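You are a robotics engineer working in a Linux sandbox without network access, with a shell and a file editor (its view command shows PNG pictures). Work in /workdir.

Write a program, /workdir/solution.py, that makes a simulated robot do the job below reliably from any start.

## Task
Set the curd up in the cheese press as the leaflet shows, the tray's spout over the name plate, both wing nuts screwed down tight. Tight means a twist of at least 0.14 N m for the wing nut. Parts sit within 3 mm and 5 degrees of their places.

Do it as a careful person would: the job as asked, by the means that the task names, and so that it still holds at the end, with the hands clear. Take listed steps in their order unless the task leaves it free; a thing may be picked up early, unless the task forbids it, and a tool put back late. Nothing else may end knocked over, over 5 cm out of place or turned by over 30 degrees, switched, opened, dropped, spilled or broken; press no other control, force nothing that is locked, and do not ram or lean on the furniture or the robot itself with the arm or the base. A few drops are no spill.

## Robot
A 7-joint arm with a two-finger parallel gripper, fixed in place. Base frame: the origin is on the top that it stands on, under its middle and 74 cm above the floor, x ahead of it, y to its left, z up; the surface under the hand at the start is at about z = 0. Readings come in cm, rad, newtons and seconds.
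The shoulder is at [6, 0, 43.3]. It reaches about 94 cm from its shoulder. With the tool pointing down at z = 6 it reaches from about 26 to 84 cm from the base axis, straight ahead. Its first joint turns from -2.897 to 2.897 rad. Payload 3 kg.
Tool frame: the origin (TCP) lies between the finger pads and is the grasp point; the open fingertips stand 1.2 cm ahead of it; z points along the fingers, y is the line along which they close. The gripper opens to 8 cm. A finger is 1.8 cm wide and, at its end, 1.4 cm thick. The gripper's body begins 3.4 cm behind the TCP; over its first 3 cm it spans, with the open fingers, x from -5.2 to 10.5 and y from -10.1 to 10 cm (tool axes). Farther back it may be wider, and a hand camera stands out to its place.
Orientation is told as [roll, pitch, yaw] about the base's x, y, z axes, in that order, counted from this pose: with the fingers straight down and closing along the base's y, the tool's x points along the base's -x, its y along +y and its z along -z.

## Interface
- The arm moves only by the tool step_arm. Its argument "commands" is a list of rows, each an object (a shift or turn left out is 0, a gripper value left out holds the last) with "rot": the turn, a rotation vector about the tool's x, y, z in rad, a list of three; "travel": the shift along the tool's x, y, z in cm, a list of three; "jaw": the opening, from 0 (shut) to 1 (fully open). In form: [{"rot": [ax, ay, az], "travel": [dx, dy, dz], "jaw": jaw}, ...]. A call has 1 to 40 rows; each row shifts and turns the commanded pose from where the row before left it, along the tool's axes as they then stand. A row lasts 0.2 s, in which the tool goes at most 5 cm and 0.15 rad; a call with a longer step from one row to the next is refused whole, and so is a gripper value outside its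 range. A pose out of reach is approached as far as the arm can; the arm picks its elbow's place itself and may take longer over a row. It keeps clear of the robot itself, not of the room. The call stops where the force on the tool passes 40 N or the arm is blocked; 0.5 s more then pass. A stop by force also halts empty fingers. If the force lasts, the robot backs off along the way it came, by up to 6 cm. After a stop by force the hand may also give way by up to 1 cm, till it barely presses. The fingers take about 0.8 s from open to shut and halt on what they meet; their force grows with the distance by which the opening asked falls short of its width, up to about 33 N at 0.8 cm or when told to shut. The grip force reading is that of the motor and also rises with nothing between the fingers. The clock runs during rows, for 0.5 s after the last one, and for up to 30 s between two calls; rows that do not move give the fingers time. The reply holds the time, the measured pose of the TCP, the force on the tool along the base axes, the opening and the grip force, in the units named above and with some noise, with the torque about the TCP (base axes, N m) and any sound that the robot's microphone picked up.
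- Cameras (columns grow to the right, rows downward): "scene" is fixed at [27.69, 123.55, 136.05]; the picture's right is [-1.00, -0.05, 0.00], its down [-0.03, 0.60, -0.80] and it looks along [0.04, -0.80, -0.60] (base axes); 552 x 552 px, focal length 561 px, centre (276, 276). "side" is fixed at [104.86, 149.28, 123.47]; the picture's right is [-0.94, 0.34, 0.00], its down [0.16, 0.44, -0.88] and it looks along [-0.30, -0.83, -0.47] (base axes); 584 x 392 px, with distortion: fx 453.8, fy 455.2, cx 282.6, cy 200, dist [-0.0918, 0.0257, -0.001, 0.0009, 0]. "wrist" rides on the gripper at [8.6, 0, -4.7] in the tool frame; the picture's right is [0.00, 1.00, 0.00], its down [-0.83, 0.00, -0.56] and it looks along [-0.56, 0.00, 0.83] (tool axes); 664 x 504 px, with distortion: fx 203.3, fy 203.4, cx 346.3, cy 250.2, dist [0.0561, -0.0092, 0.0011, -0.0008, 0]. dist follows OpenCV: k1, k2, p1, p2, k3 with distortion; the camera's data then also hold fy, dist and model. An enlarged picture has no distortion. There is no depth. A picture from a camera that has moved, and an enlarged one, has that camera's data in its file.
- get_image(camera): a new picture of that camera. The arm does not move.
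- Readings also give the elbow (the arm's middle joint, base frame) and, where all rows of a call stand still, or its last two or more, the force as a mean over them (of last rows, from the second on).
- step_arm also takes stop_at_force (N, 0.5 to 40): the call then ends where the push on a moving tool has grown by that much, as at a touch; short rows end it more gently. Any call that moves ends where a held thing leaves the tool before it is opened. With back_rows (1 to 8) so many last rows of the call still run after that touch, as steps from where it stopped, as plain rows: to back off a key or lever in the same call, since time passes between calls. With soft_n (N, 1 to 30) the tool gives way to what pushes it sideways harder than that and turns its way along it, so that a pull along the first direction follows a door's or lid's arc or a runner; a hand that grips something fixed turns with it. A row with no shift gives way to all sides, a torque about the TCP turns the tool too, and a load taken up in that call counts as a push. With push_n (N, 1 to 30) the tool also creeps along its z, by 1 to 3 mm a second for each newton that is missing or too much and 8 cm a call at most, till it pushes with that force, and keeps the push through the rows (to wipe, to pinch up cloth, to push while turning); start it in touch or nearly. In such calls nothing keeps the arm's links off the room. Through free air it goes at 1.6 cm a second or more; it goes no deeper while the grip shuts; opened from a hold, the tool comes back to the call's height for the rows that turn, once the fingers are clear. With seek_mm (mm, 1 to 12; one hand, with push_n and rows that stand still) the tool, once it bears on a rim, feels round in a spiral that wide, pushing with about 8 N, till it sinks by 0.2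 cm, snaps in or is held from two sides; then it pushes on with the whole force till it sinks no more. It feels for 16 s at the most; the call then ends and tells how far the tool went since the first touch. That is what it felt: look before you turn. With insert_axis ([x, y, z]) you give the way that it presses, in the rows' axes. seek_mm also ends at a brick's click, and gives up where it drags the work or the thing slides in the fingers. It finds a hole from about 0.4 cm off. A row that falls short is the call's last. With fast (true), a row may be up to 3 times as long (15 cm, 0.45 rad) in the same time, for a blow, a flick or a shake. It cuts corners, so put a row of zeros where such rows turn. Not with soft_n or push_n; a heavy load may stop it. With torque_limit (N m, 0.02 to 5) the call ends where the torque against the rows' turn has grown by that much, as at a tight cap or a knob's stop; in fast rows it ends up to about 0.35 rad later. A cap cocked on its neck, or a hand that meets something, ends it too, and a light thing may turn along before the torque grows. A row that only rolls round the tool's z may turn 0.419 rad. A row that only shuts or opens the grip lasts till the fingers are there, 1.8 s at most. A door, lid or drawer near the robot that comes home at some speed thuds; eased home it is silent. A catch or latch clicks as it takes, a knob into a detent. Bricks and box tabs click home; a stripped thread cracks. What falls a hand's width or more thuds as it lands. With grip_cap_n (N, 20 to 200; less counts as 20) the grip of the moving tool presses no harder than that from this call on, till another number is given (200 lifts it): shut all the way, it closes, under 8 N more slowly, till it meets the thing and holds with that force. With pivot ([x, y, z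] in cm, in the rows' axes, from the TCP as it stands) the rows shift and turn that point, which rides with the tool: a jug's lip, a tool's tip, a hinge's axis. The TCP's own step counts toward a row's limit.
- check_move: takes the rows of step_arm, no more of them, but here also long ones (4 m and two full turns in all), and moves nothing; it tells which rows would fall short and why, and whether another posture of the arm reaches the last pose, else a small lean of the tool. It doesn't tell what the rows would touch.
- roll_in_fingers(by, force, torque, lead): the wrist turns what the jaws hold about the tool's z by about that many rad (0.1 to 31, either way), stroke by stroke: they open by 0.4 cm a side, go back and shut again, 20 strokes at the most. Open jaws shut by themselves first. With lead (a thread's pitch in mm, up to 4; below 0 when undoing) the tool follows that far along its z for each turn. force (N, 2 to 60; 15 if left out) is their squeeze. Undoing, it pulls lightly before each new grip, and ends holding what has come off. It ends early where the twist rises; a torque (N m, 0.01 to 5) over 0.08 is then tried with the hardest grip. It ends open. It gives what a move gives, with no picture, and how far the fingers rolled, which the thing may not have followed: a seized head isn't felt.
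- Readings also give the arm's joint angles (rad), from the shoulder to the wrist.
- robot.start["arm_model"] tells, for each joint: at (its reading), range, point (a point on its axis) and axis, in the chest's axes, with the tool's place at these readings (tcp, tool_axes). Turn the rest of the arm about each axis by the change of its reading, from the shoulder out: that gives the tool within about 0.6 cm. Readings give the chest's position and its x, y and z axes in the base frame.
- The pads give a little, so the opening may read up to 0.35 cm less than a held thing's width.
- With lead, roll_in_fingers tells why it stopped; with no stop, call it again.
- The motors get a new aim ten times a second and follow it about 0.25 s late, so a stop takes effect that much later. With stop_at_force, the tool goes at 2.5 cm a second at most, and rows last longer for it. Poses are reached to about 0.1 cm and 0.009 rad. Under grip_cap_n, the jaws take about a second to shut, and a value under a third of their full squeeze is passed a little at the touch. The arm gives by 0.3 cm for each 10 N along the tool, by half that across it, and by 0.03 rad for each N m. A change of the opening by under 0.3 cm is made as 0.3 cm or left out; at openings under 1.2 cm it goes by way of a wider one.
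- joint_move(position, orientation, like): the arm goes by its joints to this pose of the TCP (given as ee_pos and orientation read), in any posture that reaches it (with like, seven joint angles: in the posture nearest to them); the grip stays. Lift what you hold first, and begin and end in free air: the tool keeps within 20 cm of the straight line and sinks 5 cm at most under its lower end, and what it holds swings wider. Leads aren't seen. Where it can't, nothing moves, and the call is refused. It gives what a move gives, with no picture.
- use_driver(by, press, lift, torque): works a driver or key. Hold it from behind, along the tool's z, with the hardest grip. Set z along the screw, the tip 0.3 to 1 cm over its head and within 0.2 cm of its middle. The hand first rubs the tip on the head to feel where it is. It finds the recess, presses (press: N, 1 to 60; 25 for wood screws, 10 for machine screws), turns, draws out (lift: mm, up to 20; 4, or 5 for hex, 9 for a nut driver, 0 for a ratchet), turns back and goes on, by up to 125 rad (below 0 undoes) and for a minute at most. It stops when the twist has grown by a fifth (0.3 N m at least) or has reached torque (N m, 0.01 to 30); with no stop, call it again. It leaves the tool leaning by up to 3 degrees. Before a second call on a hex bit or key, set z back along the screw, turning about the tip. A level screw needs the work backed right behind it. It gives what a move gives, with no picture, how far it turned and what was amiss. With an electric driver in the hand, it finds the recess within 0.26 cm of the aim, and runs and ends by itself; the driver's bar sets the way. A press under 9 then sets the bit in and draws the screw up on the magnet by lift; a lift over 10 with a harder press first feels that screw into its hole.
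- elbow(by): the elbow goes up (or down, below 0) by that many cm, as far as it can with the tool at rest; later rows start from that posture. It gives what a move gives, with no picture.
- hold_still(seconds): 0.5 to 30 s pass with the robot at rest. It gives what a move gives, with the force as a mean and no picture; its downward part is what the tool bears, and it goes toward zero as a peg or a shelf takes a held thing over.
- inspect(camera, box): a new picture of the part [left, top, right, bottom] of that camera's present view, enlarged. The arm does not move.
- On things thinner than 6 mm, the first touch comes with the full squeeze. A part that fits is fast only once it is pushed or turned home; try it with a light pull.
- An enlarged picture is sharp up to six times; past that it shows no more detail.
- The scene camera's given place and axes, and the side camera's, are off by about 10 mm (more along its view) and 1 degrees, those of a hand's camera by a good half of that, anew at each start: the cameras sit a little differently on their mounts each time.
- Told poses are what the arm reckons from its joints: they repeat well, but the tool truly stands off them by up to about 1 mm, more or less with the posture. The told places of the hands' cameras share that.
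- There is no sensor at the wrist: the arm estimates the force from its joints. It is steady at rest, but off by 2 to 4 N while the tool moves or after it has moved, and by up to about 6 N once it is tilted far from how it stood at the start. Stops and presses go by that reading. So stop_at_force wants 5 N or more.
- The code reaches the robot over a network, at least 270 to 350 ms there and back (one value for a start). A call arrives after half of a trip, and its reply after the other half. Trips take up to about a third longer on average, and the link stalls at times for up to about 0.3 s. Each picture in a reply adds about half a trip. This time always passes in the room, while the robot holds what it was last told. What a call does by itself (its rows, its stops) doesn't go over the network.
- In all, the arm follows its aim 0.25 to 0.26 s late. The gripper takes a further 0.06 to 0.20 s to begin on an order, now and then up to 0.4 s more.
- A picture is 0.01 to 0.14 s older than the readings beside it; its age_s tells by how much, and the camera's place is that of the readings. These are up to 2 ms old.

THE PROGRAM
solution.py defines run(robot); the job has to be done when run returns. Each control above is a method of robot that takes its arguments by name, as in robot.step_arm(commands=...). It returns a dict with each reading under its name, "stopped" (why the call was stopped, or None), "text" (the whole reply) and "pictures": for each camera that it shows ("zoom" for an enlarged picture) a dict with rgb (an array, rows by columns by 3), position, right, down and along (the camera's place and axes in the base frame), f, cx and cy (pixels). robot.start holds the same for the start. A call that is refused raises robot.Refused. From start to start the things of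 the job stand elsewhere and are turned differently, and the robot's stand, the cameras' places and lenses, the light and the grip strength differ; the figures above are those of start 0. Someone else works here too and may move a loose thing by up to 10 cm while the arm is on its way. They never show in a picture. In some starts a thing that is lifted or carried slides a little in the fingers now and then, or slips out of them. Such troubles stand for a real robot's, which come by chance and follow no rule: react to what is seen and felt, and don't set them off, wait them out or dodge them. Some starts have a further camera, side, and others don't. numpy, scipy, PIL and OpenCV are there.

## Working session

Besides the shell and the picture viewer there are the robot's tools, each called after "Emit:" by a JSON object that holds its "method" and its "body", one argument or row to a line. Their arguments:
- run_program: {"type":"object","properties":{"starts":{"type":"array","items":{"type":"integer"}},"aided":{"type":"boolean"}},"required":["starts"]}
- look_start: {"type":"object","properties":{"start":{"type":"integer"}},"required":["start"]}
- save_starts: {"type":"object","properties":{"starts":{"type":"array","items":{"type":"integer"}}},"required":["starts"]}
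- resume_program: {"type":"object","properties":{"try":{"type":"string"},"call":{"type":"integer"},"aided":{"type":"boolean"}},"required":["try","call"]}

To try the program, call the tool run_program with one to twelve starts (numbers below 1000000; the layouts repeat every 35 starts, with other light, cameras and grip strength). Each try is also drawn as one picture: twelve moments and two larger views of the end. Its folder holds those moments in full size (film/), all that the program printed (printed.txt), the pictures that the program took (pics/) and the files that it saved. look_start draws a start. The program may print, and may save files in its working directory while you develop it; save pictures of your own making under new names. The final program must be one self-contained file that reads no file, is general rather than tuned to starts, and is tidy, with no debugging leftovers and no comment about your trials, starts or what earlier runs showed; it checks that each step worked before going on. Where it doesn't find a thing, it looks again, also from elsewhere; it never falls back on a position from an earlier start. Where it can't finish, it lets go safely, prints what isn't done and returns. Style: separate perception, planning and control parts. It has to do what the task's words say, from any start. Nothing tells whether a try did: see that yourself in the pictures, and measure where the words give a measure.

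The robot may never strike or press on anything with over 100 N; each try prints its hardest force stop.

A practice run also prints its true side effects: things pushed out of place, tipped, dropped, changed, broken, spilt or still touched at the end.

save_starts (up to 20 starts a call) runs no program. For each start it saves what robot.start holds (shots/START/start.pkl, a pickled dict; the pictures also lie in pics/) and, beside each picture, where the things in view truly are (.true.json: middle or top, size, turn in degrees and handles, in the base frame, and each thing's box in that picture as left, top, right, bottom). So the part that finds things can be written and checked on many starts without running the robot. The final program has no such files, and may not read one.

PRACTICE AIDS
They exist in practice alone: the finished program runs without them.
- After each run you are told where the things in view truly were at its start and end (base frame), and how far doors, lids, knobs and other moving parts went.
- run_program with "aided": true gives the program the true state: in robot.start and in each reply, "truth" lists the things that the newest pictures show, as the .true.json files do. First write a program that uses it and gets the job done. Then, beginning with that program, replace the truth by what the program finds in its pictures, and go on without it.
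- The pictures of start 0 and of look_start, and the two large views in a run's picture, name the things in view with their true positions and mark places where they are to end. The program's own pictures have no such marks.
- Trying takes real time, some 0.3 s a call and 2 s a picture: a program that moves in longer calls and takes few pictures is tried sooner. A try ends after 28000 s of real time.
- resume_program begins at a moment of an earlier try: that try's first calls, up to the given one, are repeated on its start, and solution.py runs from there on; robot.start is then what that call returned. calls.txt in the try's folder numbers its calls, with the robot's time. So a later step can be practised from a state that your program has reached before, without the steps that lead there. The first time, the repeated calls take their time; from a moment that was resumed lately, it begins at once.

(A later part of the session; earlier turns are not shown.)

```bash
cd /workdir && cat build.py && cat src/h_job.py
```

```text
import sys,glob
s=''.join(open(f).read() for f in sorted(glob.glob('/workdir/src/[a-z]_*.py')))
a=sys.argv[1:]
if a[:1]!=['final']:
    s+=open('/workdir/devhooks.py').read()+f"RESUME = {('/workdir/'+a[0]) if a and a[0]!='-' else None!r}\n"
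    if len(a)>1: s+=open(a[1]).read()
compile(s,'solution.py','exec'); open('/workdir/solution.py','w').write(s); print(s.count('\n'),'lines')


# ======================================================================================
# Control: handling the parts
# ======================================================================================

SOFT_SQUEEZE, SOFT_HOLD = 0.62, 2.4
LIGHT_GRIP, FULL_GRIP = 20, 200
NUDGES = [(0, 0), (0, 0), (0.17, 0), (-0.17, 0), (0, 0.17), (0, -0.17), (0.33, 0), (-0.33, 0)]


class Handler(Rover):
    def hover_over(self, part, tool, opening):
        """The pose from which the fingers go straight to a grip, with their tips over the part."""
        out = self.planner.way_out(tool)
        depth = (part.corners @ out).max() - (tool(finger_points(opening)) @ out).min()
        return self.kinematics.within_span(tool.shifted(out * max(depth + 2, 4)), 0, FULL_STRETCH)

    def pick_up(self, kind, pick, views):
        """Takes a part as planned; tells False if that has to be planned anew."""
        arm, scene, grip = self.arm, self.scene, pick.grip
        part = Part(kind, pick.part)
        hover = self.hover_over(part, pick.tool, grip.opening)
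        arm.set_jaws(grip.opening)
        try:
            self.travel(hover, pick.tool)
        except NoWay:
            return False
        if not arm.reaches([pick.tool]):
            self.planner.unreached.append(pick.tool)
            return False
        shift = self.last_look(part, pick, views)
        if shift is None:
            return False
        tool, hover = pick.tool.nudged(shift), hover.nudged(shift)
        arm.settle(hover, 0.1)
        out = unit(hover.p - tool.p)
        touched = arm.feel(tool.shifted(0.6 * out), GENTLE, 7) or arm.feel(tool, CREEP, 6)
        if touched and (arm.tool.p - tool.p) @ out > 0.3:
            arm.follow([hover], 1.0)
            self.planner.unreached.append(pick.tool)
            raise Setback(f"the fingers met something on their way to the {kind.name}")
        if not self.close_on(kind, grip.width):
            arm.set_jaws(grip.opening)
            arm.follow([hover], 1.0)
            if kind.soft:
                return False
            raise Setback(f"the fingers did not close on the {kind.name} as they should")
        scene.loose = scene.others(part)
        return self.lift(part, grip, hover)

    def last_look(self, part, pick, views):
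        """The twist that brings a grip true, or None if the part lies otherwise than planned."""
        scene = self.scene
        view, screens = self.look(padded(part, 1.5)), scene.screens + scene.others(part)
        if view.shows(part.pose(part.shape.skin), screens).mean() < 0.2:
            return np.zeros(6)
        seen = sharpened(part, [view, *views], scene.ground, screens, 0.25)[1]
        seen = fit(seen, [view], narrowing(0.2), slack(0.2, 0.01, 0.1, 1), screens)
        if (likeness(seen, [view], screens, 0.4) < 0.6 * SURE
                and support(seen, [view], screens, 0.4) < 1.3 * SURE):
            self.planner.unreached.append(pick.tool)
            raise Setback(f"the {part.kind.name} has gone from under the hand")
        shift = (seen.pose @ pick.grip.tool).twist_from(pick.tool)
        if (abs(shift[2]) < 0.25 and np.linalg.norm(shift[:2]) < 0.5
                and angle(seen.pose.axis, part.pose.axis) < 0.14):
            return shift * (1, 1, 0, 0, 0, 1)
        scene.loose = scene.others(part) + [seen]
        views.append(view)
        return None

    def close_on(self, kind, width):
        """Shuts the fingers on a part; tells whether they hold it as they should.

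        A soft part gets a single order, as the jaws may begin an order with a hard push. Where
        that dents it the grip is slack, and the next one goes across it another way.
        """
        arm, dents = self.arm, self.planner.dents
        if kind.soft:
            arm.send([{"jaw": (width - SOFT_SQUEEZE) / FULL_OPENING}, {}, {}, {}],
                     grip_cap_n=LIGHT_GRIP)
            dents.append(arm.tool.R[:, 1])
            firm = arm.steady_grip_force() > SOFT_HOLD - 0.25 * max(0, len(dents) - 3)
        else:
            arm.set_jaws(0.0, grip_cap_n=FULL_GRIP)
            firm = -0.45 < arm.width - width < 0.35
        self.grip_width = arm.width
        return firm

    def lift(self, part, grip, hover):
        """Lifts a part that the fingers have shut on; a soft one that slides is put back."""
        arm, tool, kind = self.arm, self.arm.tool, part.kind
        self.note_held(part.placed(grip.tool.inv()))
        if kind.soft and abs(grip.tool.R[1, 1]) > 0.9:
            self.held.shape = Squashed(kind.shape, (arm.width + 0.05) / grip.width)
        gripped, way = self.held, hover.p - tool.p
        aside = self.planner.drawing_out(part, way)
        if aside.any():
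            arm.follow([tool.shifted(0.1 * Z), tool.shifted(0.1 * Z + aside)], GENTLE)
        if (all(arm.feel(tool.shifted(aside + unit(way)), GENTLE, 15) for _ in range(2))
                or arm.follow([hover.shifted(aside)], 1.2)):
            self.check_hold()
            self.let_go(grip)
            raise Setback(f"the {kind.name} was not lifted")
        self.look_in_hand()
        slide = np.linalg.norm(self.held.middle - gripped.middle)
        if kind.soft and slide > 0.4 + 0.2 * len(self.planner.dents):
            self.set_down(tool, part.corners[:, 2].min())
        return self.held is not None

    def look_in_hand(self, beside=np.zeros((0, 3))):
        """Notes how the held part sits between the pads now, and gives the view."""
        self.check_hold()
        expected = self.held.placed(self.arm.tool @ self.held.pose)
        view = self.look(np.vstack([padded(expected, 1.0), beside]))
        score, part = in_hand(expected.placed(view.tool @ self.held.pose), view)
        if score > 0.3:
            self.held = part.placed(view.tool.inv() @ part.pose)
        return view

    @property
    def grip(self):
        squash = SOFT_SQUEEZE * self.held.kind.soft
        return Grip(self.held.pose.inv(), self.arm.width + squash, 0.0, True)

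    def let_go(self, grip):
        """Opens the fingers and draws them away; gives the part as it was when let go."""
        arm = self.arm
        part = Part(self.held.kind, arm.tool @ self.held.pose)
        arm.set_jaws(grip.release)
        self.note_held(None)
        arm.follow([self.hover_over(part, arm.tool, grip.release)], 1.2)
        return part

    def set_down(self, tool, level):
        """Lowers the held part to a level, with the tool near a pose, and notes it as loose."""
        arm = self.arm
        lowest = (tool @ self.held.pose)(self.held.shape.corners)[:, 2].min()
        tool = tool.shifted(Z * max(level + 0.06 - lowest, -0.1))
        if not arm.feel(tool.shifted(0.7 * Z), GENTLE, 6):
            arm.feel(tool, CREEP, 6)
        part = self.let_go(self.grip)
        self.scene.loose.append(part)
        return part

    def put_aside(self, upright, avoided=()):
        """Sets the held part down on a free spot of the board."""
        part = self.held.placed(self.arm.tool @ self.held.pose)
        put = self.planner.laying_down(part, self.grip, upright, avoided)
        self.travel(put.tool and put.tool.shifted(3 * Z), put.tool)
        self.look_in_hand()
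        return self.set_down(put.tool, BOARD_TOP)

    def guide_for(self, step):
        """The body by which a step's part is lined up, and how far a fit may move it."""
        scene = self.scene
        top = scene.press.pose @ Pose([step.side * POST_X, 0, POST_TOP])
        if step.side or step.kind is CROSSBAR_KIND:
            return Body(POST_TIP if step.side else POST_PAIR, top), slack(0.2, 0.015, 0.1, 0.15)
        below = {FOLLOWER_KIND: MOULD_KIND, BLOCK_KIND: FOLLOWER_KIND}.get(step.kind)
        if below:
            return next(p for p in scene.stack if p.kind is below), slack(0.2, 0.03, 0.3, 1)
        return scene.press, slack(0.1, 0.02, 0.05, 0.4)

    def sight_seat(self, step):
        """With the part in hand over its seat, measures both; gives the seat's pose."""
        guide, leeway = self.guide_for(step)
        seat = seat_of(step, self.scene.press)
        view = self.look_in_hand(padded(guide, 0.7) if guide.shape is not POST_TIP
                                 else around(guide.pose.p - 0.7 * Z, 1.3))
        screens = [self.held.placed(view.tool @ self.held.pose)] + [
            body for body in self.scene.stack if body.shape is not guide.shape]
        shifts = [0 * X] + [0.2 * R[0] for R in yaws(6)] * (guide.shape in (POST_TIP, POST_PAIR))
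        found = [refit(guide.placed(guide.pose.shifted(shift)), [view], (0.4, 0.15), leeway,
                       screens, 0.15) for shift in shifts]
        score, seen = max(found, key=lambda find: find[0] * np.exp(
            -4 * np.sum((find[1].pose.p - guide.pose.p) ** 2)))
        if score < max(0.2, 0.45 - 0.08 * self.setbacks):
            raise Setback("the seat is not seen where it was")
        if guide.shape is PRESS:
            self.scene.press = seen
        place = seen.pose.p
        if isinstance(guide, Part):
            # This guide has play itself: the aim leans toward the bed's middle and draws it there.
            place = place + np.clip((seat.p - place) / 2, -0.08, 0.08)
        return Pose(np.r_[place[:2], seat.p[2]],
                    seen.pose.R if guide.shape in (PRESS, POST_PAIR) else seat.R)

    def squared_to(self, seat):
        """The tool's pose that has the held part upright on a seat, turned as little as may be."""
        kind, R = self.held.kind, self.arm.tool.R @ self.held.pose.R
        if kind in (TRAY_KIND, CROSSBAR_KIND):
            R = max(seat.R @ yaws(kind.turns), key=lambda other: np.sum(other * R))
        return Pose(seat.p, swing(R[:, 2], Z) @ R) @ self.held.pose.inv()

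    def insert(self, step):
        """Brings the held part down its guide onto its seat, and lets it go."""
        for _ in range(4):
            put = self.planner.insertion(step, self.grip)
            if not put.tool:
                break
            with contextlib.suppress(NoWay):
                if self.seat_from(step, put):
                    return self.let_go(self.grip)
            self.planner.unreached.append(put.tool)
        raise Setback(f"the {step.kind.name} does not go onto its seat")

    def seat_from(self, step, put):
        """Tries to seat the held part with the hand as planned; tells whether it sits."""
        arm, kind, jams = self.arm, step.kind, 0
        entry, drop = kind.entry - kind.seat, put.part.p[2] - seat_of(step, self.scene.press).p[2]
        to_lookout = min(self.planner.lookouts(step),
                         key=lambda by: self.planner.posture_cost([put.tool.shifted(by)])[0])
        self.travel(put.tool.shifted(to_lookout - drop * Z), put.tool)
        for tries, nudge in enumerate(NUDGES):
            seat = self.sight_seat(step)
            if arm.miss(self.squared_to(seat).shifted(to_lookout)) > 0.35:
                arm.settle(self.squared_to(seat).shifted(to_lookout), 0.1)
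                seat = self.sight_seat(step)
            tool = self.squared_to(seat)
            across = unit(tool.R[:, 1] * (1, 1, 0))
            aim = tool.shifted(nudge[0] * np.cross(Z, across) + nudge[1] * across)
            arm.settle(aim.shifted(Z * to_lookout[2]), 0.5)
            if self.lower(aim, entry, drop) and (kind is not NUT_KIND or self.start_thread()):
                return True
            height, part = arm.tool.p[2] - tool.p[2], arm.tool @ self.held.pose
            arm.follow([self.squared_to(part.shifted(Z * max(rise - height, 0)))
                        for rise in (entry + 0.3, to_lookout[2])], 1.0)
            arm.settle(self.squared_to(seat).shifted(to_lookout), 0.3)
            jams += kind is SPRING_KIND and height < entry - 0.8
            if jams > 1:
                raise Setback("the spring sits askew in the fingers")
            if tries and height > entry + 0.8:
                break
        return False

    def lower(self, tool, entry, drop):
        """Lowers the hand to drop over a pose, past a guide's entry; tells if it got there.

        It creeps all the way, since whatever a part strikes may rest on the curd.
        """
        arm, kind = self.arm, self.held.kind
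        enough = drop + kind.proud

        def height():
            return arm.tool.p[2] - tool.p[2]

        def sink(goal):
            """A touch that comes twice at one height is real, and the way past it is felt for."""
            while height() > goal:
                before = height()
                if not arm.feel(arm.tool.shifted((goal - before) * Z), CREEP, 6):
                    break
                self.check_hold()
                if height() < enough:
                    return False
                if height() > before - 0.08:
                    if not level() or height() > kind.seeks_below:
                        return False
                    arm.seek_down()
                    if height() > before - 0.25 or height() < enough:
                        return False
            return True

        def level():
            """A crossbar that rests on a post swings between the pads, with no force to tell."""
            if kind is CROSSBAR_KIND:
                self.look_in_hand()
            return kind is not CROSSBAR_KIND or angle(arm.tool.R @ self.held.pose.axis, Z) < 2 * DEG

        if not arm.feel(tool.shifted((entry + 0.6) * Z), CREEP, 6):
            arm.settle(tool.shifted((entry + 0.6) * Z))
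            if all(sink(entry - by) and level() for by in (0.55, 1.1) if kind is CROSSBAR_KIND):
                sink(drop - 0.08)
        self.check_hold()
        return height() < enough

    def start_thread(self):
        """Turns the held nut on the post's tip, and tells whether a light pull finds it fast."""
        arm, nut = self.arm, self.arm.tool(self.held.pose.p)
        turns = np.linspace(0, STARTING_TURN, 15)[1:]
        arm.follow([turned_about(nut, arm.tool, -by) for by in turns], push_n=5, torque_limit=0.7)
        fast = arm.feel(arm.tool.shifted(0.6 * Z), CREEP, 7)
        self.check_hold()
        return bool(fast)

    def look_at_seat(self, step, rotation):
        """(likeness, part, views) for what shows on a step's seat, from two sides."""
        scene, kind = self.scene, step.kind
        ideal = Part(kind, Pose(seat_of(step, scene.press).p, swing(rotation[:, 2], Z) @ rotation))
        views = self.look_from_two_sides(around(ideal.middle + kind.shape.middle[2] * Z, 0.4),
                                         12 + 1.2 * kind.shape.reach, padded(ideal, 1.2), 0.5)

        def fits(rises):
            spins = yaws(8, np.pi) if kind is NUT_KIND else yaws(1)
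            return [refit(ideal.placed(ideal.pose.shifted(rise * Z)).turned(R), views,
                          (0.5, 0.25, 0.12), slack(0.3, 0.2, 3, 8), scene.screens, 0.2)
                    for rise in rises for R in spins]

        found = fits((0, -0.5) if kind is NUT_KIND else (0, 0.3, 1.2))
        if best(found)[0] < SURE:
            found += fits(np.arange(1.9, kind.entry - kind.seat + 0.4, 0.7))
        seen = best(found)[1]
        if kind is TRAY_KIND:
            seen = by_its_spout(seen, views, scene.screens)[1]
        return likeness(seen, views, scene.screens, 0.2, give=0.1), seen, views

    def check_seat(self, step, rotation, least=0.25):
        """Notes the part that shows on a seat as seated, or as loose; gives it and the views."""
        score, part, views = self.look_at_seat(step, rotation)
        if score < least:
            raise Setback(f"no {step.kind.name} is seen on its seat")
        if not sits_in_place(step, part, self.scene.press):
            self.measure_press()
        if sits_in_place(step, part, self.scene.press):
            self.scene.note_seated(step, part)
        else:
            self.scene.loose = self.scene.others(part) + [part]
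        return part, views
```

```bash
cd /workdir && cat src/i_run.py src/h_screw.py
```

```text
# ======================================================================================
# Control: the job
# ======================================================================================

MOST_SETBACKS = 14


class Job(Screwer):
    def __init__(self, robot):
        super().__init__(robot)
        self.tightened = []

    def prepare(self):
        for _ in range(3):
            try:
                self.survey(self.find_press())
                return self.measure_press()
            except Setback as setback:
                print("While looking round:", setback)
        raise GiveUp("the press could not be measured")

    def fetch(self, step):
        """Takes a part for a step from where it lies to its seat, laying it anew if need be."""
        scene, moves = self.scene, 0
        seat = seat_of(step, scene.press)
        noted = sorted((part for part in scene.loose if part.kind is step.kind),
                       key=lambda part: np.linalg.norm((part.middle - seat.p)[:2]) > 3)
        if not noted:
            raise Setback("none is in sight")
        part, views = self.examine(noted[0])
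        if step.kind is not NUT_KIND and sits_in_place(step, part, scene.press):
            return scene.note_seated(step, part)
        for _ in range(12):
            transfer = self.planner.transfer(part, step, moves)
            if not transfer:
                self.planner.unreached.clear()
                self.make_room(part, step)
            elif not self.pick_up(step.kind, transfer.pick, views):
                part = min((p for p in scene.loose if p.kind is step.kind),
                           key=lambda p: np.linalg.norm(p.middle - part.middle))
            elif not transfer.to_seat:
                part, views = self.examine(self.put_aside(transfer.rights(step.kind)))
                moves += 1
            elif step.kind is NUT_KIND:
                return scene.note_seated(step, self.insert(step))
            else:
                part, views = self.check_seat(step, self.insert(step).pose.R)
                if step in scene.seated:
                    return None
        raise Setback("it was not brought into a good grip")

    def move_aside(self, rough, spared):
        """Lays a part anew, well away from another; tells whether a way to do so was found."""
        part, views = self.examine(rough)
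        transfer = self.planner.relocation(part, EASY)
        if transfer and self.pick_up(part.kind, transfer.pick, views):
            self.put_aside(transfer.rights(part.kind),
                           [Body(KEPT_FREE, Pose(p.middle * (1, 1, 0))) for p in (part, spared)])
        return bool(transfer)

    def make_room(self, part, step):
        """Moves aside a neighbour that keeps the hand from a part."""
        if not any(self.move_aside(other, part) for other in self.planner.in_the_way(part, step)):
            raise Setback("no way to take it was found")

    def clear_for_tray(self, step):
        """Moves aside small parts from which the tray's spout would keep the hand later."""
        tray = Part(TRAY_KIND, seat_of(step, self.scene.press))
        for part in list(self.scene.loose):
            if part.shape.reach < 3 and tray.distance(part.corners).min() < 2.3:
                self.move_aside(part, tray)

    def carry_out(self, step, tight=False):
        """Works on a step till it is done, taking stock anew after each setback."""
        self.planner.unreached.clear()
        for self.setbacks in range(MOST_SETBACKS):
            try:
                if self.setbacks:
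                    self.recover(step)
                if step not in self.scene.seated:
                    if step.kind is TRAY_KIND and self.setbacks < 3:
                        self.clear_for_tray(step)
                    self.fetch(step)
                if step.kind is NUT_KIND and (self.scene.seated[step].p[2] > NEAR_WASHER):
                    self.run_down(step)
                if tight:
                    self.tighten(step)
                    self.tightened.append(step)
                return
            except (Setback, self.arm.robot.Refused) as setback:
                print(f"Setback with the {step.kind.name}: {setback}")
        raise GiveUp(f"the {step.kind.name} gave too many setbacks")

    def free_hand(self):
        """Puts down what the hand holds, opens it and lifts it."""
        arm = self.arm
        if self.still_holds():
            self.put_aside(True)
        arm.set_jaws(min(max(arm.width + 1.0, 3.0), FULL_OPENING))
        arm.follow([self.kinematics.within_span(arm.tool.shifted(4 * Z), 0, FULL_STRETCH)])

    def recover(self, step):
        """Frees the hand and looks for the step's part: on its seat, then all round."""
        scene, seat = self.scene, seat_of(step, self.scene.press)
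        left_there = not self.still_holds() and np.linalg.norm((self.arm.tool.p - seat.p)[:2]) < 10
        self.free_hand()
        scene.seated.pop(step, None)
        scene.update()
        self.measure_press()
        if left_there or step.kind is NUT_KIND:
            score, part, _ = self.look_at_seat(step, seat.R)
            if score > SURE and sits_in_place(step, part, scene.press):
                return scene.note_seated(step, part)
            if score > 1.2 * SURE and scene.trust_in(part) > 0.6:
                scene.loose = scene.others(part) + [part]
                return None
        if self.setbacks % 3:
            return self.survey(slant=0.4 * (self.setbacks % 2 == 0))
        return self.survey(self.overview(self.kinematics.azimuth(scene.press.pose.p)), spread=1.25)

    def run(self):
        self.prepare()
        for step in LEAFLET_STEPS:
            self.carry_out(step)
        for step in reversed(NUT_STEPS):
            self.carry_out(step, tight=True)

    def left_to_do(self):
        seated = self.scene.seated if self.scene else ()
        return ([f"seat a {step.kind.name}" for step in LEAFLET_STEPS if step not in seated]
                + ["tighten a wing nut" for step in NUT_STEPS if step not in self.tightened])

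    def withdraw(self):
        """Lets go safely and takes the hand well clear."""
        arm = self.arm
        try:
            self.free_hand()
        except (Setback, arm.robot.Refused):
            if self.still_holds():
                arm.feel(arm.tool.shifted(-arm.tool.p[2] * Z), GENTLE, 6)
                self.let_go(self.grip)
        clear = arm.tool.shifted(Z * max(0, 34 - arm.tool.p[2]))
        arm.follow([self.kinematics.within_span(clear, *EASY_SPAN)])


def run(robot):
    job = Job(robot)
    try:
        job.run()
        print("The press is set up, and both wing nuts are tight.")
    except Exception as reason:
        print(f"Stopped: {reason}. Not done: {', '.join(job.left_to_do())}.")
    job.withdraw()


# ======================================================================================
# Control: screwing the wing nuts down
# ======================================================================================

STROKE, WING_LAG = 210 * DEG, 40 * DEG
ROUND_HUB, CLEAR_OF_WINGS, OVER_NUT = 1.95, 5.2, 1.85
NEAR_WASHER = WASHER_KIND.seat + 0.5 + 0.27
FAST, SLOW, INCH = 0.41, 0.08, 0.035
# The twist is read to about 0.15 N m, so the aim lies well over the 0.14 N m that is asked.
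TIGHT = 0.55
BEARING = 5.0


class Screwer(Handler):
    """Turns a nut half a turn a stroke: the pads stand loosely round its hub and push its wings."""

    def nut_on(self, step):
        return Part(NUT_KIND, self.scene.press.pose @ self.scene.seated[step])

    def stroke_pose(self, nut, left):
        """The tool on a nut, with so much of the stroke still before it."""
        kinematics = self.kinematics
        yaw = (kinematics.azimuth(nut.pose.p) - (kinematics.low[6] + kinematics.high[6]) / 2
               - STROKE / 2 + left)
        return Pose(nut.pose.p + OVER_NUT * Z, tool_axes(yaw))

    def stroke_left(self, nut):
        left = heading(self.arm.tool.R) - heading(self.stroke_pose(nut, 0).R)
        return (left + 1) % (2 * np.pi) - 1

    def measure_nut(self, step):
        """With the open fingers round a nut, looks at it from both ends of a stroke."""
        arm, nut, views = self.arm, self.nut_on(step), []
        for left in sorted((0.0, STROKE), key=lambda left: abs(left - self.stroke_left(nut))):
            arm.roll(self.stroke_left(nut) - left, FAST, CLEAR_OF_WINGS)
            views.append(self.look(padded(nut, 0.9)))
        score, seen = best(refit(nut.turned(R), views, (0.4,), slack(0.3, 0.3, 0.3, 15), (), 0.4)
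                           for R in yaws(8, np.pi))
        if score < 0.4:
            raise Setback("the wing nut is not seen on its post")
        self.scene.note_seated(step, seen)

    def reach_round_nut(self, step):
        tool = self.stroke_pose(self.nut_on(step), 0.0)
        self.arm.set_jaws(CLEAR_OF_WINGS)
        self.travel(tool.shifted(3 * Z))
        if self.arm.feel(tool, GENTLE, 7):
            raise Setback("the fingers met something beside the wing nut")
        self.measure_nut(step)

    def stroke(self, step, pace):
        """One stroke; tells whether it ended with the nut tight.

        Wings that resist force the pads apart, so the grip force tells a real twist from noise.
        """
        arm, nut = self.arm, self.nut_on(step)
        wings = heading(nut.pose.R) - heading(self.stroke_pose(nut, 0).R)
        to_turn = (wings - WING_LAG - 0.2) % np.pi + 0.2
        left = min(to_turn + WING_LAG, STROKE)
        arm.roll(self.stroke_left(nut) - left, FAST, CLEAR_OF_WINGS)
        arm.settle(self.stroke_pose(nut, left), 0.09)
        idle, jaws, tight = arm.torque[2], ROUND_HUB, False
        for _ in range(20):
            bearing = arm.grip_force > BEARING and jaws is None
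            arm.roll(INCH if bearing else left, pace, jaws,
                     torque_limit=0.3 if pace < FAST else 0.6)
            left, jaws = self.stroke_left(nut), None
            tight = arm.grip_force > 2 * BEARING and arm.torque[2] - idle > TIGHT
            if tight or left < (-0.2 if arm.grip_force > BEARING else 0.05):
                break
        arm.set_jaws(CLEAR_OF_WINGS)
        turned = max(0.0, to_turn - left)
        self.scene.seated[step] = self.scene.press.pose.inv() @ Pose(
            nut.pose.p - Z * turned / (2 * np.pi) * THREAD_PITCH, turn(-Z * turned) @ nut.pose.R)
        return tight

    def leave_nut(self):
        self.arm.set_jaws(CLEAR_OF_WINGS)
        self.arm.follow([self.arm.tool.shifted(4 * Z)], 1.5)

    def run_down(self, step):
        """Spins a nut down till it is about to bear on its washer."""
        self.reach_round_nut(step)
        while self.scene.seated[step].p[2] > NEAR_WASHER:
            before = self.scene.seated[step].p[2]
            for _ in range(5):
                if self.scene.seated[step].p[2] > NEAR_WASHER and self.stroke(step, FAST):
                    return self.leave_nut()
            expected = self.scene.seated[step].p[2]
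            self.measure_nut(step)
            if before - expected > 0.2 > 2 * (before - self.scene.seated[step].p[2]):
                raise Setback("the wing nut does not follow the thread")
        return self.leave_nut()

    def tighten(self, step):
        self.reach_round_nut(step)
        if not any(self.stroke(step, SLOW) for _ in range(12)):
            raise Setback("the wing nut does not come tight")
        self.measure_nut(step)
        self.leave_nut()
```

```bash
cd /workdir && cat src/f_plan.py
```

```text
# ======================================================================================
# Planning: where to look from, how to take a part and where to put it
# ======================================================================================

HAND_POINTS = surface_points(hand_solids(), 1.1)
FINGER_POINTS = surface_points(finger_solids(0.0)[3:], 0.45)
LIFT, HOVER_GAP, LOWEST_FLIGHT, HIGHEST_FLIGHT = 4.5, 2.2, 6.0, 50.0
EASY = 6.0
STEEPEST = np.cos(66 * DEG)
STARTING_TURN = 112 * DEG


def finger_points(opening):
    right = FINGER_POINTS + Y * opening / 2
    return np.vstack([right, right * (1, -1, 1)])


def hand_points(opening, held):
    return np.vstack([HAND_POINTS[::2], finger_points(opening)[::3]]
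                     + ([held.pose(held.shape.skin)] if held else []))


def carried(poses, points):
    """The points, given in the tool's axes, at each of the tool's poses."""
    places, frames = np.array([p.p for p in poses]), np.array([p.R for p in poses])
    return points @ frames.transpose(0, 2, 1) + places[:, None]


def upward(tool):
    """The steepest way up within the plane of the finger pads."""
    return unit(Z - tool.R[:, 1] * tool.R[2, 1])


def crowding(room):
    """The cost of having only so many cm of room."""
    return np.where(room > 0.1, 0.3 / np.clip(room, 0.1, 1.5) - 0.2, np.inf)


def alike(part):
    """Poses at which the part would look the same; round parts are taken by steps."""
    pose = part.pose
    if not part.kind.turns and abs(pose.axis[2]) < 0.9999:
        level = unit(np.cross(Z, pose.axis))
        pose = Pose(pose.p, np.array([np.cross(level, pose.axis), level, pose.axis]).T)
    ends = [pose] + [pose @ Pose(2 * part.shape.middle, turn(Y * np.pi))] * part.kind.reversible
    return [end @ Pose(R=R) for end in ends for R in yaws(part.kind.turns or 24)]


def pinches(part):
    """Grips that suit a part just as it lies, for when none of its own can be had."""
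    points = part.pose(surface_points(part.shape.solids, 0.07 * part.shape.reach)) - part.middle
    found = []
    for heading, tilt, roll in itertools.product(range(0, 360, 15), (-25, 0, 25, 45), (-15, 0, 15)):
        R = tool_axes(heading * DEG, tilt * DEG) @ turn(X * roll * DEG)
        local = points @ R
        for x, depth in itertools.product(np.linspace(-0.8, 0.8, 5), np.linspace(0.4, 1.9, 11)):
            q = local + (x, 0, depth)
            inset = np.minimum(0.85 - np.abs(q[:, 0]), np.minimum(q[:, 2] + 0.45, 1.15 - q[:, 2]))
            touched, firm = q[inset > 0], q[inset > 0.2]
            if len(firm) < 8:
                continue
            ends = [firm[s * firm[:, 1] > (s * firm[:, 1]).max() - 0.1].mean(0) for s in SIDES]
            width, skew = np.ptp(touched[:, 1]), angle(ends[1] - ends[0], Y)
            edgy = width - np.ptp(firm[:, 1])
            centre = (touched[:, 1].max() + touched[:, 1].min()) / 2
            passing = np.abs(q[np.abs(q[:, 0]) < 1.1, 1] - centre).max() - width / 2
            if 0.3 < width < 7.4 and skew < 0.4 and edgy < 0.3 and passing < 0.45:
                tool = Pose(part.middle - R @ (x, -centre, depth), R)
                found.append(Grip(part.pose.inv() @ tool, width,
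                                  3 * skew + 3 * edgy + abs(x) + depth, False))
    return found


def tip_grips(nut):
    """Level grips across the wing tips of a lying nut, which rests on its hub and one tip."""
    along, corners = unit(nut.pose.axis * (1, 1, 0)), nut.corners
    across = corners @ np.cross(Z, along)
    tips, found = corners[[across.argmin(), across.argmax()]], []
    for flip, tilt, gap in itertools.product((0, np.pi), range(-25, 66, 5), (0.09, 0.2)):
        R = tool_axes(np.arctan2(along[1], along[0]) + flip, tilt * DEG)
        level = corners[:, 2].min() + gap - (FINGER_POINTS @ R[2]).min()
        places = np.r_[tips.mean(0)[:2], level] + np.arange(-1, 1, 0.04)[:, None] * along
        x, _, z = np.abs((tips - places[:, None]) @ R - 0.36 * Z).T
        inset = np.minimum(np.minimum(0.89 - x, 0.83 - z), (1.48 - x - z) * 0.7).min(0)
        if inset.max() > 0.12:
            found.append(Grip(nut.pose.inv() @ Pose(places[inset.argmax()], R), np.ptp(across),
                              12 * max(0.0, 0.3 - inset.max()), False))
    return found


def turned_about(place, pose, by):
    """The pose, turned about the upright line through a place."""
    return Pose(place, turn(Z * by)) @ pose.shifted(-place)


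def seat_of(step, press):
    return press.pose @ Pose([step.side * POST_X, 0, step.kind.seat])


def sits_in_place(step, part, press):
    """Whether a part, as it was seen, sits on its seat.

    One that a post or a bore guides can be at the right height nowhere else, and it may rock
    there till the springs bear on it.
    """
    kind, seat = step.kind, seat_of(step, press)
    off, turned = part.pose.p - seat.p, heading(seat.R.T @ part.pose.R)
    low, high = (-1.0, 0.6) if kind is NUT_KIND else (-0.5, 0.5)
    aside, lean = {TRAY_KIND: (0.4, 3.5), CURD_KIND: (0.3, 4.5), MOULD_KIND: (0.4, 4.5),
                   FOLLOWER_KIND: (0.6, 4.5), BLOCK_KIND: (0.6, 6)}.get(kind, (0.7, 10))
    if kind in (TRAY_KIND, CROSSBAR_KIND) and np.cos(kind.turns * turned) < np.cos(
            kind.turns * 5 * DEG):
        return False
    return (np.linalg.norm(off[:2]) < aside and low < off[2] < high
            and angle(part.pose.axis, Z) < lean * DEG)


@dataclasses.dataclass
class Choice:
    """A pose for the tool with its cost, and the pose that the part then has."""
    cost: float = np.inf
    tool: Pose = None
    part: Pose = None
    grip: Grip = None


@dataclasses.dataclass
class Transfer:
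    """A way to take a part and put it down: on its seat, or on the board to be taken anew."""
    cost: float = np.inf
    pick: Choice = None
    put: Choice = None
    to_seat: bool = False

    def __bool__(self):
        return self.pick is not None

    def rights(self, kind):
        """Whether the part is let go so that it comes to stand upright."""
        return angle(self.put.part.axis, Z) < max(kind.settles + 1, 32) * DEG


def cheapest(choices, further_cost, limit=np.inf):
    """The choice that costs least once further_cost is added, if any costs under limit."""
    choices, found = sorted(choices, key=lambda choice: choice.cost), Choice()
    for k in range(0, len(choices), 48):
        batch = [c for c in choices[k:k + 48] if c.cost < min(limit, found.cost - 0.15)]
        if not batch:
            break
        for choice, extra in zip(batch, further_cost([c.tool for c in batch])):
            if choice.cost + extra < min(limit, found.cost):
                found = dataclasses.replace(choice, cost=choice.cost + extra)
    return found


def summed(*costs):
    """A cost of poses that asks each later cost only for the poses still possible."""
    def total(poses):
        sums = np.zeros(len(poses))
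        for cost in costs:
            possible = np.flatnonzero(np.isfinite(sums))
            if len(possible):
                sums[possible] += cost([poses[i] for i in possible])
        return sums
    return total


class Planner:
    def __init__(self, kinematics, scene):
        self.kinematics, self.scene = kinematics, scene
        self.unreached, self.dents = [], []

    def link_room(self, joints):
        """How far the forearm keeps from everything, for rows of joint angles."""
        scene, balls = self.scene, self.kinematics.link_balls(joints)
        tall = [body for body in [scene.press, *scene.leaflets, *scene.loose]
                if body.corners[:, 2].max() > 4]
        return np.min([balls[..., 2] - scene.ground.under(balls).clip(0, 5)]
                      + [body.distance(balls) for body in tall], axis=(0, 2)) - LINK_RADIUS

    def posture_cost(self, poses):
        joints, cost = self.kinematics.solve(poses)
        for other in self.unreached:
            apart = np.abs([p.twist_from(other) for p in poses]) / (2, 2, 2, 0.2, 0.2, 0.2)
            cost[apart.max(1) < 1] = np.inf
        return cost + crowding(0.5 * (self.link_room(joints) - 0.5))

    def way_out(self, tool):
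        """Upward as a rule; along the fingers close to the robot."""
        up, back = upward(tool), -tool.axis
        spans = [self.kinematics.wrist_span(tool.shifted(LIFT * way)) for way in (up, back)]
        column = tool(finger_points(6.0)[::4])[:, None] + np.arange(0, 12, 3)[:, None] * Z
        overhung = self.scene.stand.distance(column).min() < 0.7
        return back if overhung or spans[0] < min(EASY_SPAN[0], spans[1]) else up

    def drawing_out(self, part, way):
        """The shift that takes a part on the board from under the spout before it goes its way."""
        scene = self.scene
        trays = [body for body in scene.stack if body.kind is TRAY_KIND]
        if trays and part.corners[:, 2].min() < RAIL_TOP:
            passed = part.pose(part.shape.skin)[:, None] + np.linspace(0, 1, 12)[:, None] * way
            for shift in -np.arange(0, 3.1, 0.5)[:, None] * scene.press.pose.R[:, 1]:
                if trays[0].distance(passed + shift).min() > 0.4:
                    return shift
        return np.zeros(3)

    def hand_cost(self, bodies, held=()):
        """The cost of tool poses among some bodies, for fingers that close round what is held."""
        scene = self.scene
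        for_fingers = scene.standing.with_bodies(bodies)
        for_hand = for_fingers.with_bodies([scene.stand, *held])

        def cost(opening, width):
            def fingers(poses):
                points = carried(poses, finger_points(opening))
                shut = for_fingers.gaps(carried(poses, finger_points(width)))[0]
                ups = np.array([[upward(pose)] for pose in poses])
                room = np.min([for_fingers.clearance(points + rise * ups) for rise in (0, 1.5, 3)]
                              + [scene.stand.distance(points).min(1)], axis=0)
                return crowding(room * (shut > 0.03)) + in_cloth(points)

            def hand(poses):
                points = carried(poses, HAND_POINTS)
                room = for_hand.clearance(points)
                cramped = np.where(room < 0.24, np.inf, crowding(room - 0.35).clip(0, 7))
                return cramped + in_cloth(points)

            return summed(fingers, hand, self.posture_cost, rising)

        def rising(poses):
            """A folded arm can lift the hand only by taking it outward, for which it needs room."""
            kinematics, costs = self.kinematics, np.zeros(len(poses))
            near = [k for k, pose in enumerate(poses) if kinematics.wrist_span(pose) < ROOMY_SPAN]
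            if near:
                hovers = [poses[k].shifted(LIFT * self.way_out(poses[k])) for k in near]
                costs[near] = 0.5 * kinematics.solve(hovers)[1]
                for k, hover in zip(near, hovers):
                    if np.isfinite(costs[k]):
                        way = kinematics.lifted(hover, np.arange(0, 16, 3), np.zeros(3))
                        room = for_fingers.clearance(carried(way, HAND_POINTS)).min()
                        costs[k] += 4 * (room < 0.5)
            return costs

        def in_cloth(points):
            return (scene.cloth.under(points) - points[..., 2]).max(1).clip(0) ** 2

        return cost

    def viewpoint(self, points, distance, now, slant=0.0, earlier=(), towards=None):
        """A tool pose from which the camera sees the points, slant away from straight down.

        Its line of sight differs from the earlier ones, and is near towards if that is given.
        """
        target, choices = points.mean(0), []
        azimuth = self.kinematics.azimuth(target)
        for yaw, tilt, aside in itertools.product(range(-90, 181, 30), (-15, 0, 12, 24),
                                                  (8, 20, 32)):
            R = tool_axes(azimuth + yaw * DEG, tilt * DEG)
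            sight = R @ turn(Y * -aside * DEG) @ Z
            cost = (4 * (angle(sight, -Z) - slant) ** 2
                    + sum(4 * max(0, 0.7 - angle(sight, other)) for other in earlier)
                    + (0 if towards is None else 6 * angle(sight, towards) ** 2)
                    + 0.12 * np.linalg.norm(rotvec(R @ now.R.T)))
            for scale in (1.0, 1.25, 1.6):
                place = target - scale * distance * sight - R @ CAMERA_IN_TOOL.p
                choices.append(Choice(cost + 1.5 * (scale - 1), Pose(place, R)))
        relief = self.scene.everything()
        hand = np.vstack([HAND_POINTS[::2]] + [finger_points(opening)[::3]
                                               for opening in (1.0, 4.5, FULL_OPENING)])
        screens = [body for body in self.scene.screens + self.scene.loose
                   if np.linalg.norm(body.middle - target) > 2]

        def room(poses):
            return np.where(relief.headroom(carried(poses, hand)) > 2.5, 0, np.inf)

        def hidden(poses):
            eyes = np.repeat(carried(poses, CAMERA_IN_TOOL.p[None]), len(points), 1).reshape(-1, 3)
            covered = [body.hides(np.tile(points, (len(poses), 1)), eyes) for body in screens]
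            return 4 * np.any(covered, axis=0).reshape(len(poses), -1).mean(1)

        return cheapest(choices, summed(room, hidden, self.posture_cost)).tool

    def column(self, pose, joints, heights, room):
        """Postures that lift the hand to some heights: plumb, unless it would have little room."""
        rises = np.maximum(heights - pose.p[2], 0)

        def tried(aside):
            postures = self.kinematics.column(pose, joints, rises, aside)
            merit = min(room([joints, *postures[(rises > 0) & (rises < 20)]]), 0.7)
            return merit - 0.03 * np.linalg.norm(aside), postures

        found = tried(np.zeros(3))
        for far in (1, 2, 4, 7, 10):
            if found[0] < 0.5:
                found = max([found] + [tried(far * R[0]) for R in yaws(8)], key=lambda way: way[0])
        return found[1]

    def route(self, start, end, opening, held=None):
        """Postures by which the hand rises, crosses as low as it clears all, and sinks again.

        Each end of the way is given as (the tool's pose, the posture). None if there is no way.
        """
        scene, kinematics, points = self.scene, self.kinematics, hand_points(opening, held)
        skyline, relief = scene.everything(), scene.standing.with_bodies(scene.loose)

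        def clear(*ends):
            postures = sweep(*ends)
            passed = carried(kinematics.tools_at(postures), points).reshape(-1, 3)
            return (passed[:, 2].min() > LOWEST_FLIGHT and skyline.headroom(passed) > 1.5
                    and self.link_room(postures).min() > 1.0)

        def room(postures):
            passed = carried(kinematics.tools_at(swept(postures)), points)
            return min(relief.clearance(passed).min(), scene.stand.distance(passed).min())

        if end[0].apart_from(kinematics.tool_at(end[1])) > 0.3:
            return None
        if clear(start[1], end[1]):
            return [end[1]]
        lowest = min(start[0].p[2], end[0].p[2])
        heights = np.arange(lowest, max(lowest + 5, HIGHEST_FLIGHT), LEVEL)
        up, down = (self.column(*place, heights, room) for place in (start, end))
        top = next((k for k in range(len(heights)) if clear(up[k], down[k])), len(heights) - 1)
        sinking = [down[top], *thinned(down[top::-1], clear)]
        return [*thinned(up[:top + 1], clear), *sinking] if room(sinking) > 0 else None

    def unfolded(self, pose, opening, held=None):
        """The pose moved outward, for a cramped arm, as far as the hand keeps clear."""
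        way = straight(pose, self.kinematics.within_span(pose, ROOMY_SPAN, FULL_STRETCH))
        room = self.scene.everything().headroom(carried(way, hand_points(opening, held)))
        return [pose, *way][np.argmin(np.r_[room > 1, False])]

    def insertion(self, step, grip, cost=None, limit=np.inf):
        """The best pose in which to let a part go over its seat."""
        kind, seat = step.kind, seat_of(step, self.scene.press)
        cost = cost or self.hand_cost(self.scene.loose)
        count = kind.turns if kind in (TRAY_KIND, CROSSBAR_KIND) else 24
        choices = [Choice(1.2 * drop, pose @ grip.tool, pose, grip)
                   for drop in {0, kind.drop / 2, kind.drop} for R in yaws(count)
                   for pose in [seat @ Pose(drop * Z, R)]]
        if not step.side:
            choices = [c for c in choices if c.tool(CAMERA_IN_TOOL.p)[2] > c.part.p[2] + 1]

        def from_lookout(poses):
            lookouts = [[pose.shifted(by) for pose in poses] for by in self.lookouts(step)]
            return 0.5 * np.min([self.kinematics.solve(poses)[1] for poses in lookouts], axis=0)

        def from_over_posts(poses):
            return self.kinematics.solve([p.shifted(POST_TOP * Z) for p in poses])[1].clip(0, 3)

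        def turning_on(poses):
            spare = self.kinematics.high[6] - self.kinematics.solve(poses)[0][:, 6]
            return np.where(spare > STARTING_TURN + 0.45, 0, np.inf) + self.posture_cost(
                [turned_about(seat.p, pose, -STARTING_TURN) for pose in poses])

        further = {TRAY_KIND: [from_over_posts], NUT_KIND: [turning_on]}.get(kind, [])
        return cheapest(choices, summed(cost(grip.release, grip.width), from_lookout, *further),
                        limit)

    def lookouts(self, step):
        """Shifts from its seat by which a held part leaves its guide in sight."""
        rise = Z * (step.kind.entry - step.kind.seat + HOVER_GAP)
        asides = (-5.0, 5.0) if step.kind is CROSSBAR_KIND else (0.0,)
        return [rise + aside * self.scene.press.pose.R[:, 1] for aside in asides]

    def free_spots(self, part, relief):
        """Some places on the board with room for the part, the roomiest and handiest first."""
        grid = np.mgrid[-30:31:2.0, -16:13:2.0, BOARD_TOP:2].reshape(3, -1).T
        spots, radii = self.scene.board.pose(grid), np.arange(0.0, 13, 0.75)
        rings = radii[:, None, None] * yaws(32)[:, 0]
        rise = relief.under(spots[:, None, None] + rings) - BOARD_TOP
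        flat, free = (np.where(blocked.any(2), radii[:, None].T, 13).min(1)
                      for blocked in (np.abs(rise) > 0.2, rise > 0.2))
        radius = np.linalg.norm(spots[:, :2] - self.kinematics.shoulder[:2], axis=1)
        merit = (free + np.minimum(flat, 5) - 0.25 * np.abs(radius - 47)
                 - 0.04 * np.linalg.norm(spots - part.middle, axis=1))
        long = part.kind is CROSSBAR_KIND
        chosen = []
        for k in np.argsort(-merit):
            if (flat[k] > (2 if long else min(part.shape.reach, 6) + 0.7)
                    and all(np.linalg.norm(spots[k] - other) > 5 for other in chosen)):
                chosen.append(spots[k])
        return chosen[:12 if long else 4]

    def putting_aside(self, part, bodies):
        """A planner of where to let a part go on the board: upright, or in some attitude."""
        relief = self.scene.standing.with_bodies([self.scene.stand, *bodies])
        spots, cost = self.free_spots(part, relief), self.hand_cost(bodies)
        outline = part.shape.skin[::3] * 1.05

        def attitudes_for(grip):
            closing, most = grip.tool.R[:, 1], part.kind.settles * DEG
            for base in (np.eye(3), swing(closing, unit(closing * (1, 1, 0)))):
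                for lean in np.unique(np.linspace(-most, most, 9)):
                    R = turn(base @ closing * lean) @ base
                    if angle(R[:, 2], Z) <= most + 0.01:
                        yield 1.5 * (angle(R[:, 2], Z) / max(most, 0.1)) ** 2, R

        def plan(grip, attitude=None, limit=np.inf, turns=yaws(12), fall=0.06):
            choices = []
            for price, R in attitudes_for(grip) if attitude is None else [(0.0, attitude)]:
                if (R @ grip.tool.R)[2, 2] > -STEEPEST or price > limit:
                    continue
                height = fall - (part.shape.corners @ R[2]).min()
                poses = [Pose(spot + height * Z, yaw) @ Pose(R=R) for spot in spots
                         for yaw in self.scene.board.pose.R @ turns]
                levels = relief.under(carried(poses, outline)) if poses else []
                choices += [Choice(price + 0.1 * (k // 12), pose @ grip.tool, pose, grip)
                            for k, (pose, level) in enumerate(zip(poses, levels))
                            if level.max() < BOARD_TOP + 0.2 and level.mean() > 0.9 * BOARD_TOP]
            return cheapest(choices, cost(grip.release, grip.width), limit)

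        return plan

    def best_transfer(self, part, grips, poses, putting, limit=np.inf):
        """The transfer with the grip that serves both taking and putting best."""
        def awkwardness(R):
            dented = sum((R[:, 1] @ dent) ** 8 for dent in self.dents[-4:] * part.kind.soft)
            return 0.6 * (1 + R[2, 2]) + 5 * R[2, 1] ** 2 + 2 * dented

        options = []
        for grip in grips:
            frames = [(pose, pose.R @ grip.tool.R) for pose in poses]
            choices = [Choice(grip.cost + awkwardness(R), pose @ grip.tool, pose, grip)
                       for pose, R in frames if R[2, 2] < -STEEPEST and abs(R[2, 1]) < 0.45]
            options += [choices] * bool(choices)
        cost, found = self.hand_cost(self.scene.others(part), [part]), Transfer()
        for choices in sorted(options, key=lambda choices: min(c.cost for c in choices)):
            grip, room = choices[0].grip, min(limit, found.cost - 0.2)
            pick = cheapest(choices, cost(grip.opening, grip.width), room)
            put = putting(pick, room - pick.cost) if pick.tool else Choice()
            if put.tool:
                found = Transfer(pick.cost + put.cost, pick, put)
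        return found

    def direct(self, part, step):
        cost = self.hand_cost(self.scene.others(part))
        found = self.best_transfer(part, [g for g in part.kind.grips if g.final], alike(part),
                                   lambda pick, limit: self.insertion(step, pick.grip, cost, limit))
        return dataclasses.replace(found, to_seat=True)

    def standing_up(self, part, limit=np.inf):
        """The transfer that stands a part upright on a free spot."""
        plan = self.putting_aside(part, self.scene.others(part))

        def upright(pick, most):
            return plan(pick.grip, None, most)

        found = self.best_transfer(part, part.kind.grips, alike(part), upright, limit)
        if part.kind is NUT_KIND and abs(part.pose.axis[2]) < 0.6:
            found = self.best_transfer(part, tip_grips(part), [part.pose], upright,
                                       min(limit, found.cost)) or found
        return found

    def relocation(self, part, easy, limit=np.inf):
        """The transfer that brings a part to a free spot: upright if it can, else as it lies."""
        plan = self.putting_aside(part, self.scene.others(part))
        found = self.standing_up(part, limit)

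        def as_it_lies(pick, most):
            return plan(pick.grip, pick.part.R, most)

        if found.cost > easy:
            found = self.best_transfer(part, part.kind.grips, alike(part), as_it_lies,
                                       min(limit, found.cost) - 3.5) or found
        if not found and limit == np.inf:
            grips = pinches(part)
            for pose in (part.pose.shifted(higher * Z) for higher in (0, 0.08, 0.16)):
                found = found or self.best_transfer(part, self.possible(part, grips, pose), [pose],
                                                    as_it_lies)
        return found

    def possible(self, part, grips, pose):
        """Those of a great many grips for which there is room, sifted batch by batch."""
        cost = self.hand_cost(self.scene.others(part), [part])
        for _, wide in itertools.groupby(sorted(grips, key=lambda grip: grip.width),
                                         lambda grip: round(grip.width / 0.04)):
            while batch := list(itertools.islice(wide, 200)):
                costs = cost(batch[0].opening, batch[0].width)([pose @ g.tool for g in batch])
                yield from itertools.compress(batch, np.isfinite(costs))

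    def laying_down(self, part, grip, upright, avoided=()):
        """Where to let a held part go: upright, or else so that it is easily stood up later."""
        plan = self.putting_aside(part, [*self.scene.loose, *avoided])
        found = plan(grip) if upright else Choice()
        if found.tool:
            return found
        attitude = part.pose.R
        if part.kind is NUT_KIND and part.pose.axis[2] < -0.9:
            attitude = turn(attitude[:, 0] * 30 * DEG) @ attitude
        for put in sorted((plan(grip, attitude, turns=R[None]) for R in yaws(12)),
                          key=lambda put: put.cost):
            if put.cost < found.cost > 0.8 * EASY:
                later = self.standing_up(Part(part.kind, put.part), min(found.cost, 2 * EASY)).cost
                if put.cost + min(later, 2 * EASY) < found.cost:
                    found = dataclasses.replace(put, cost=put.cost + min(later, 2 * EASY))
        for fall in (0.06, 0.4, 0.8):
            found = found if found.tool else plan(grip, FINGERS_DOWN @ grip.tool.R.T, fall=fall)
        return found

    def transfer(self, part, step, moves=0):
        """How to take a part: straight to its seat, or first to a spot where it lies better.

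        The more moves it has had already, the more awkward a grip may be.
        """
        easy, direct = EASY * (1 + moves), self.direct(part, step)
        if direct.cost < easy:
            return direct
        return self.relocation(part, easy, direct.cost - 3) or direct

    def among(self, loose):
        """A planner for the same scene with only these parts lying about."""
        scene = copy.copy(self.scene)
        scene.loose = loose
        return Planner(self.kinematics, scene)

    def in_the_way(self, part, step):
        """The neighbours that bar the way in which a part could otherwise be taken."""
        pick = self.among([part]).transfer(part, step).pick

        def bars(other):
            cost = self.among([other]).hand_cost([other], [part])
            return np.isinf(cost(pick.grip.opening, pick.grip.width)([pick.tool])[0])

        return [other for other in self.scene.others(part) if pick and bars(other)]
```

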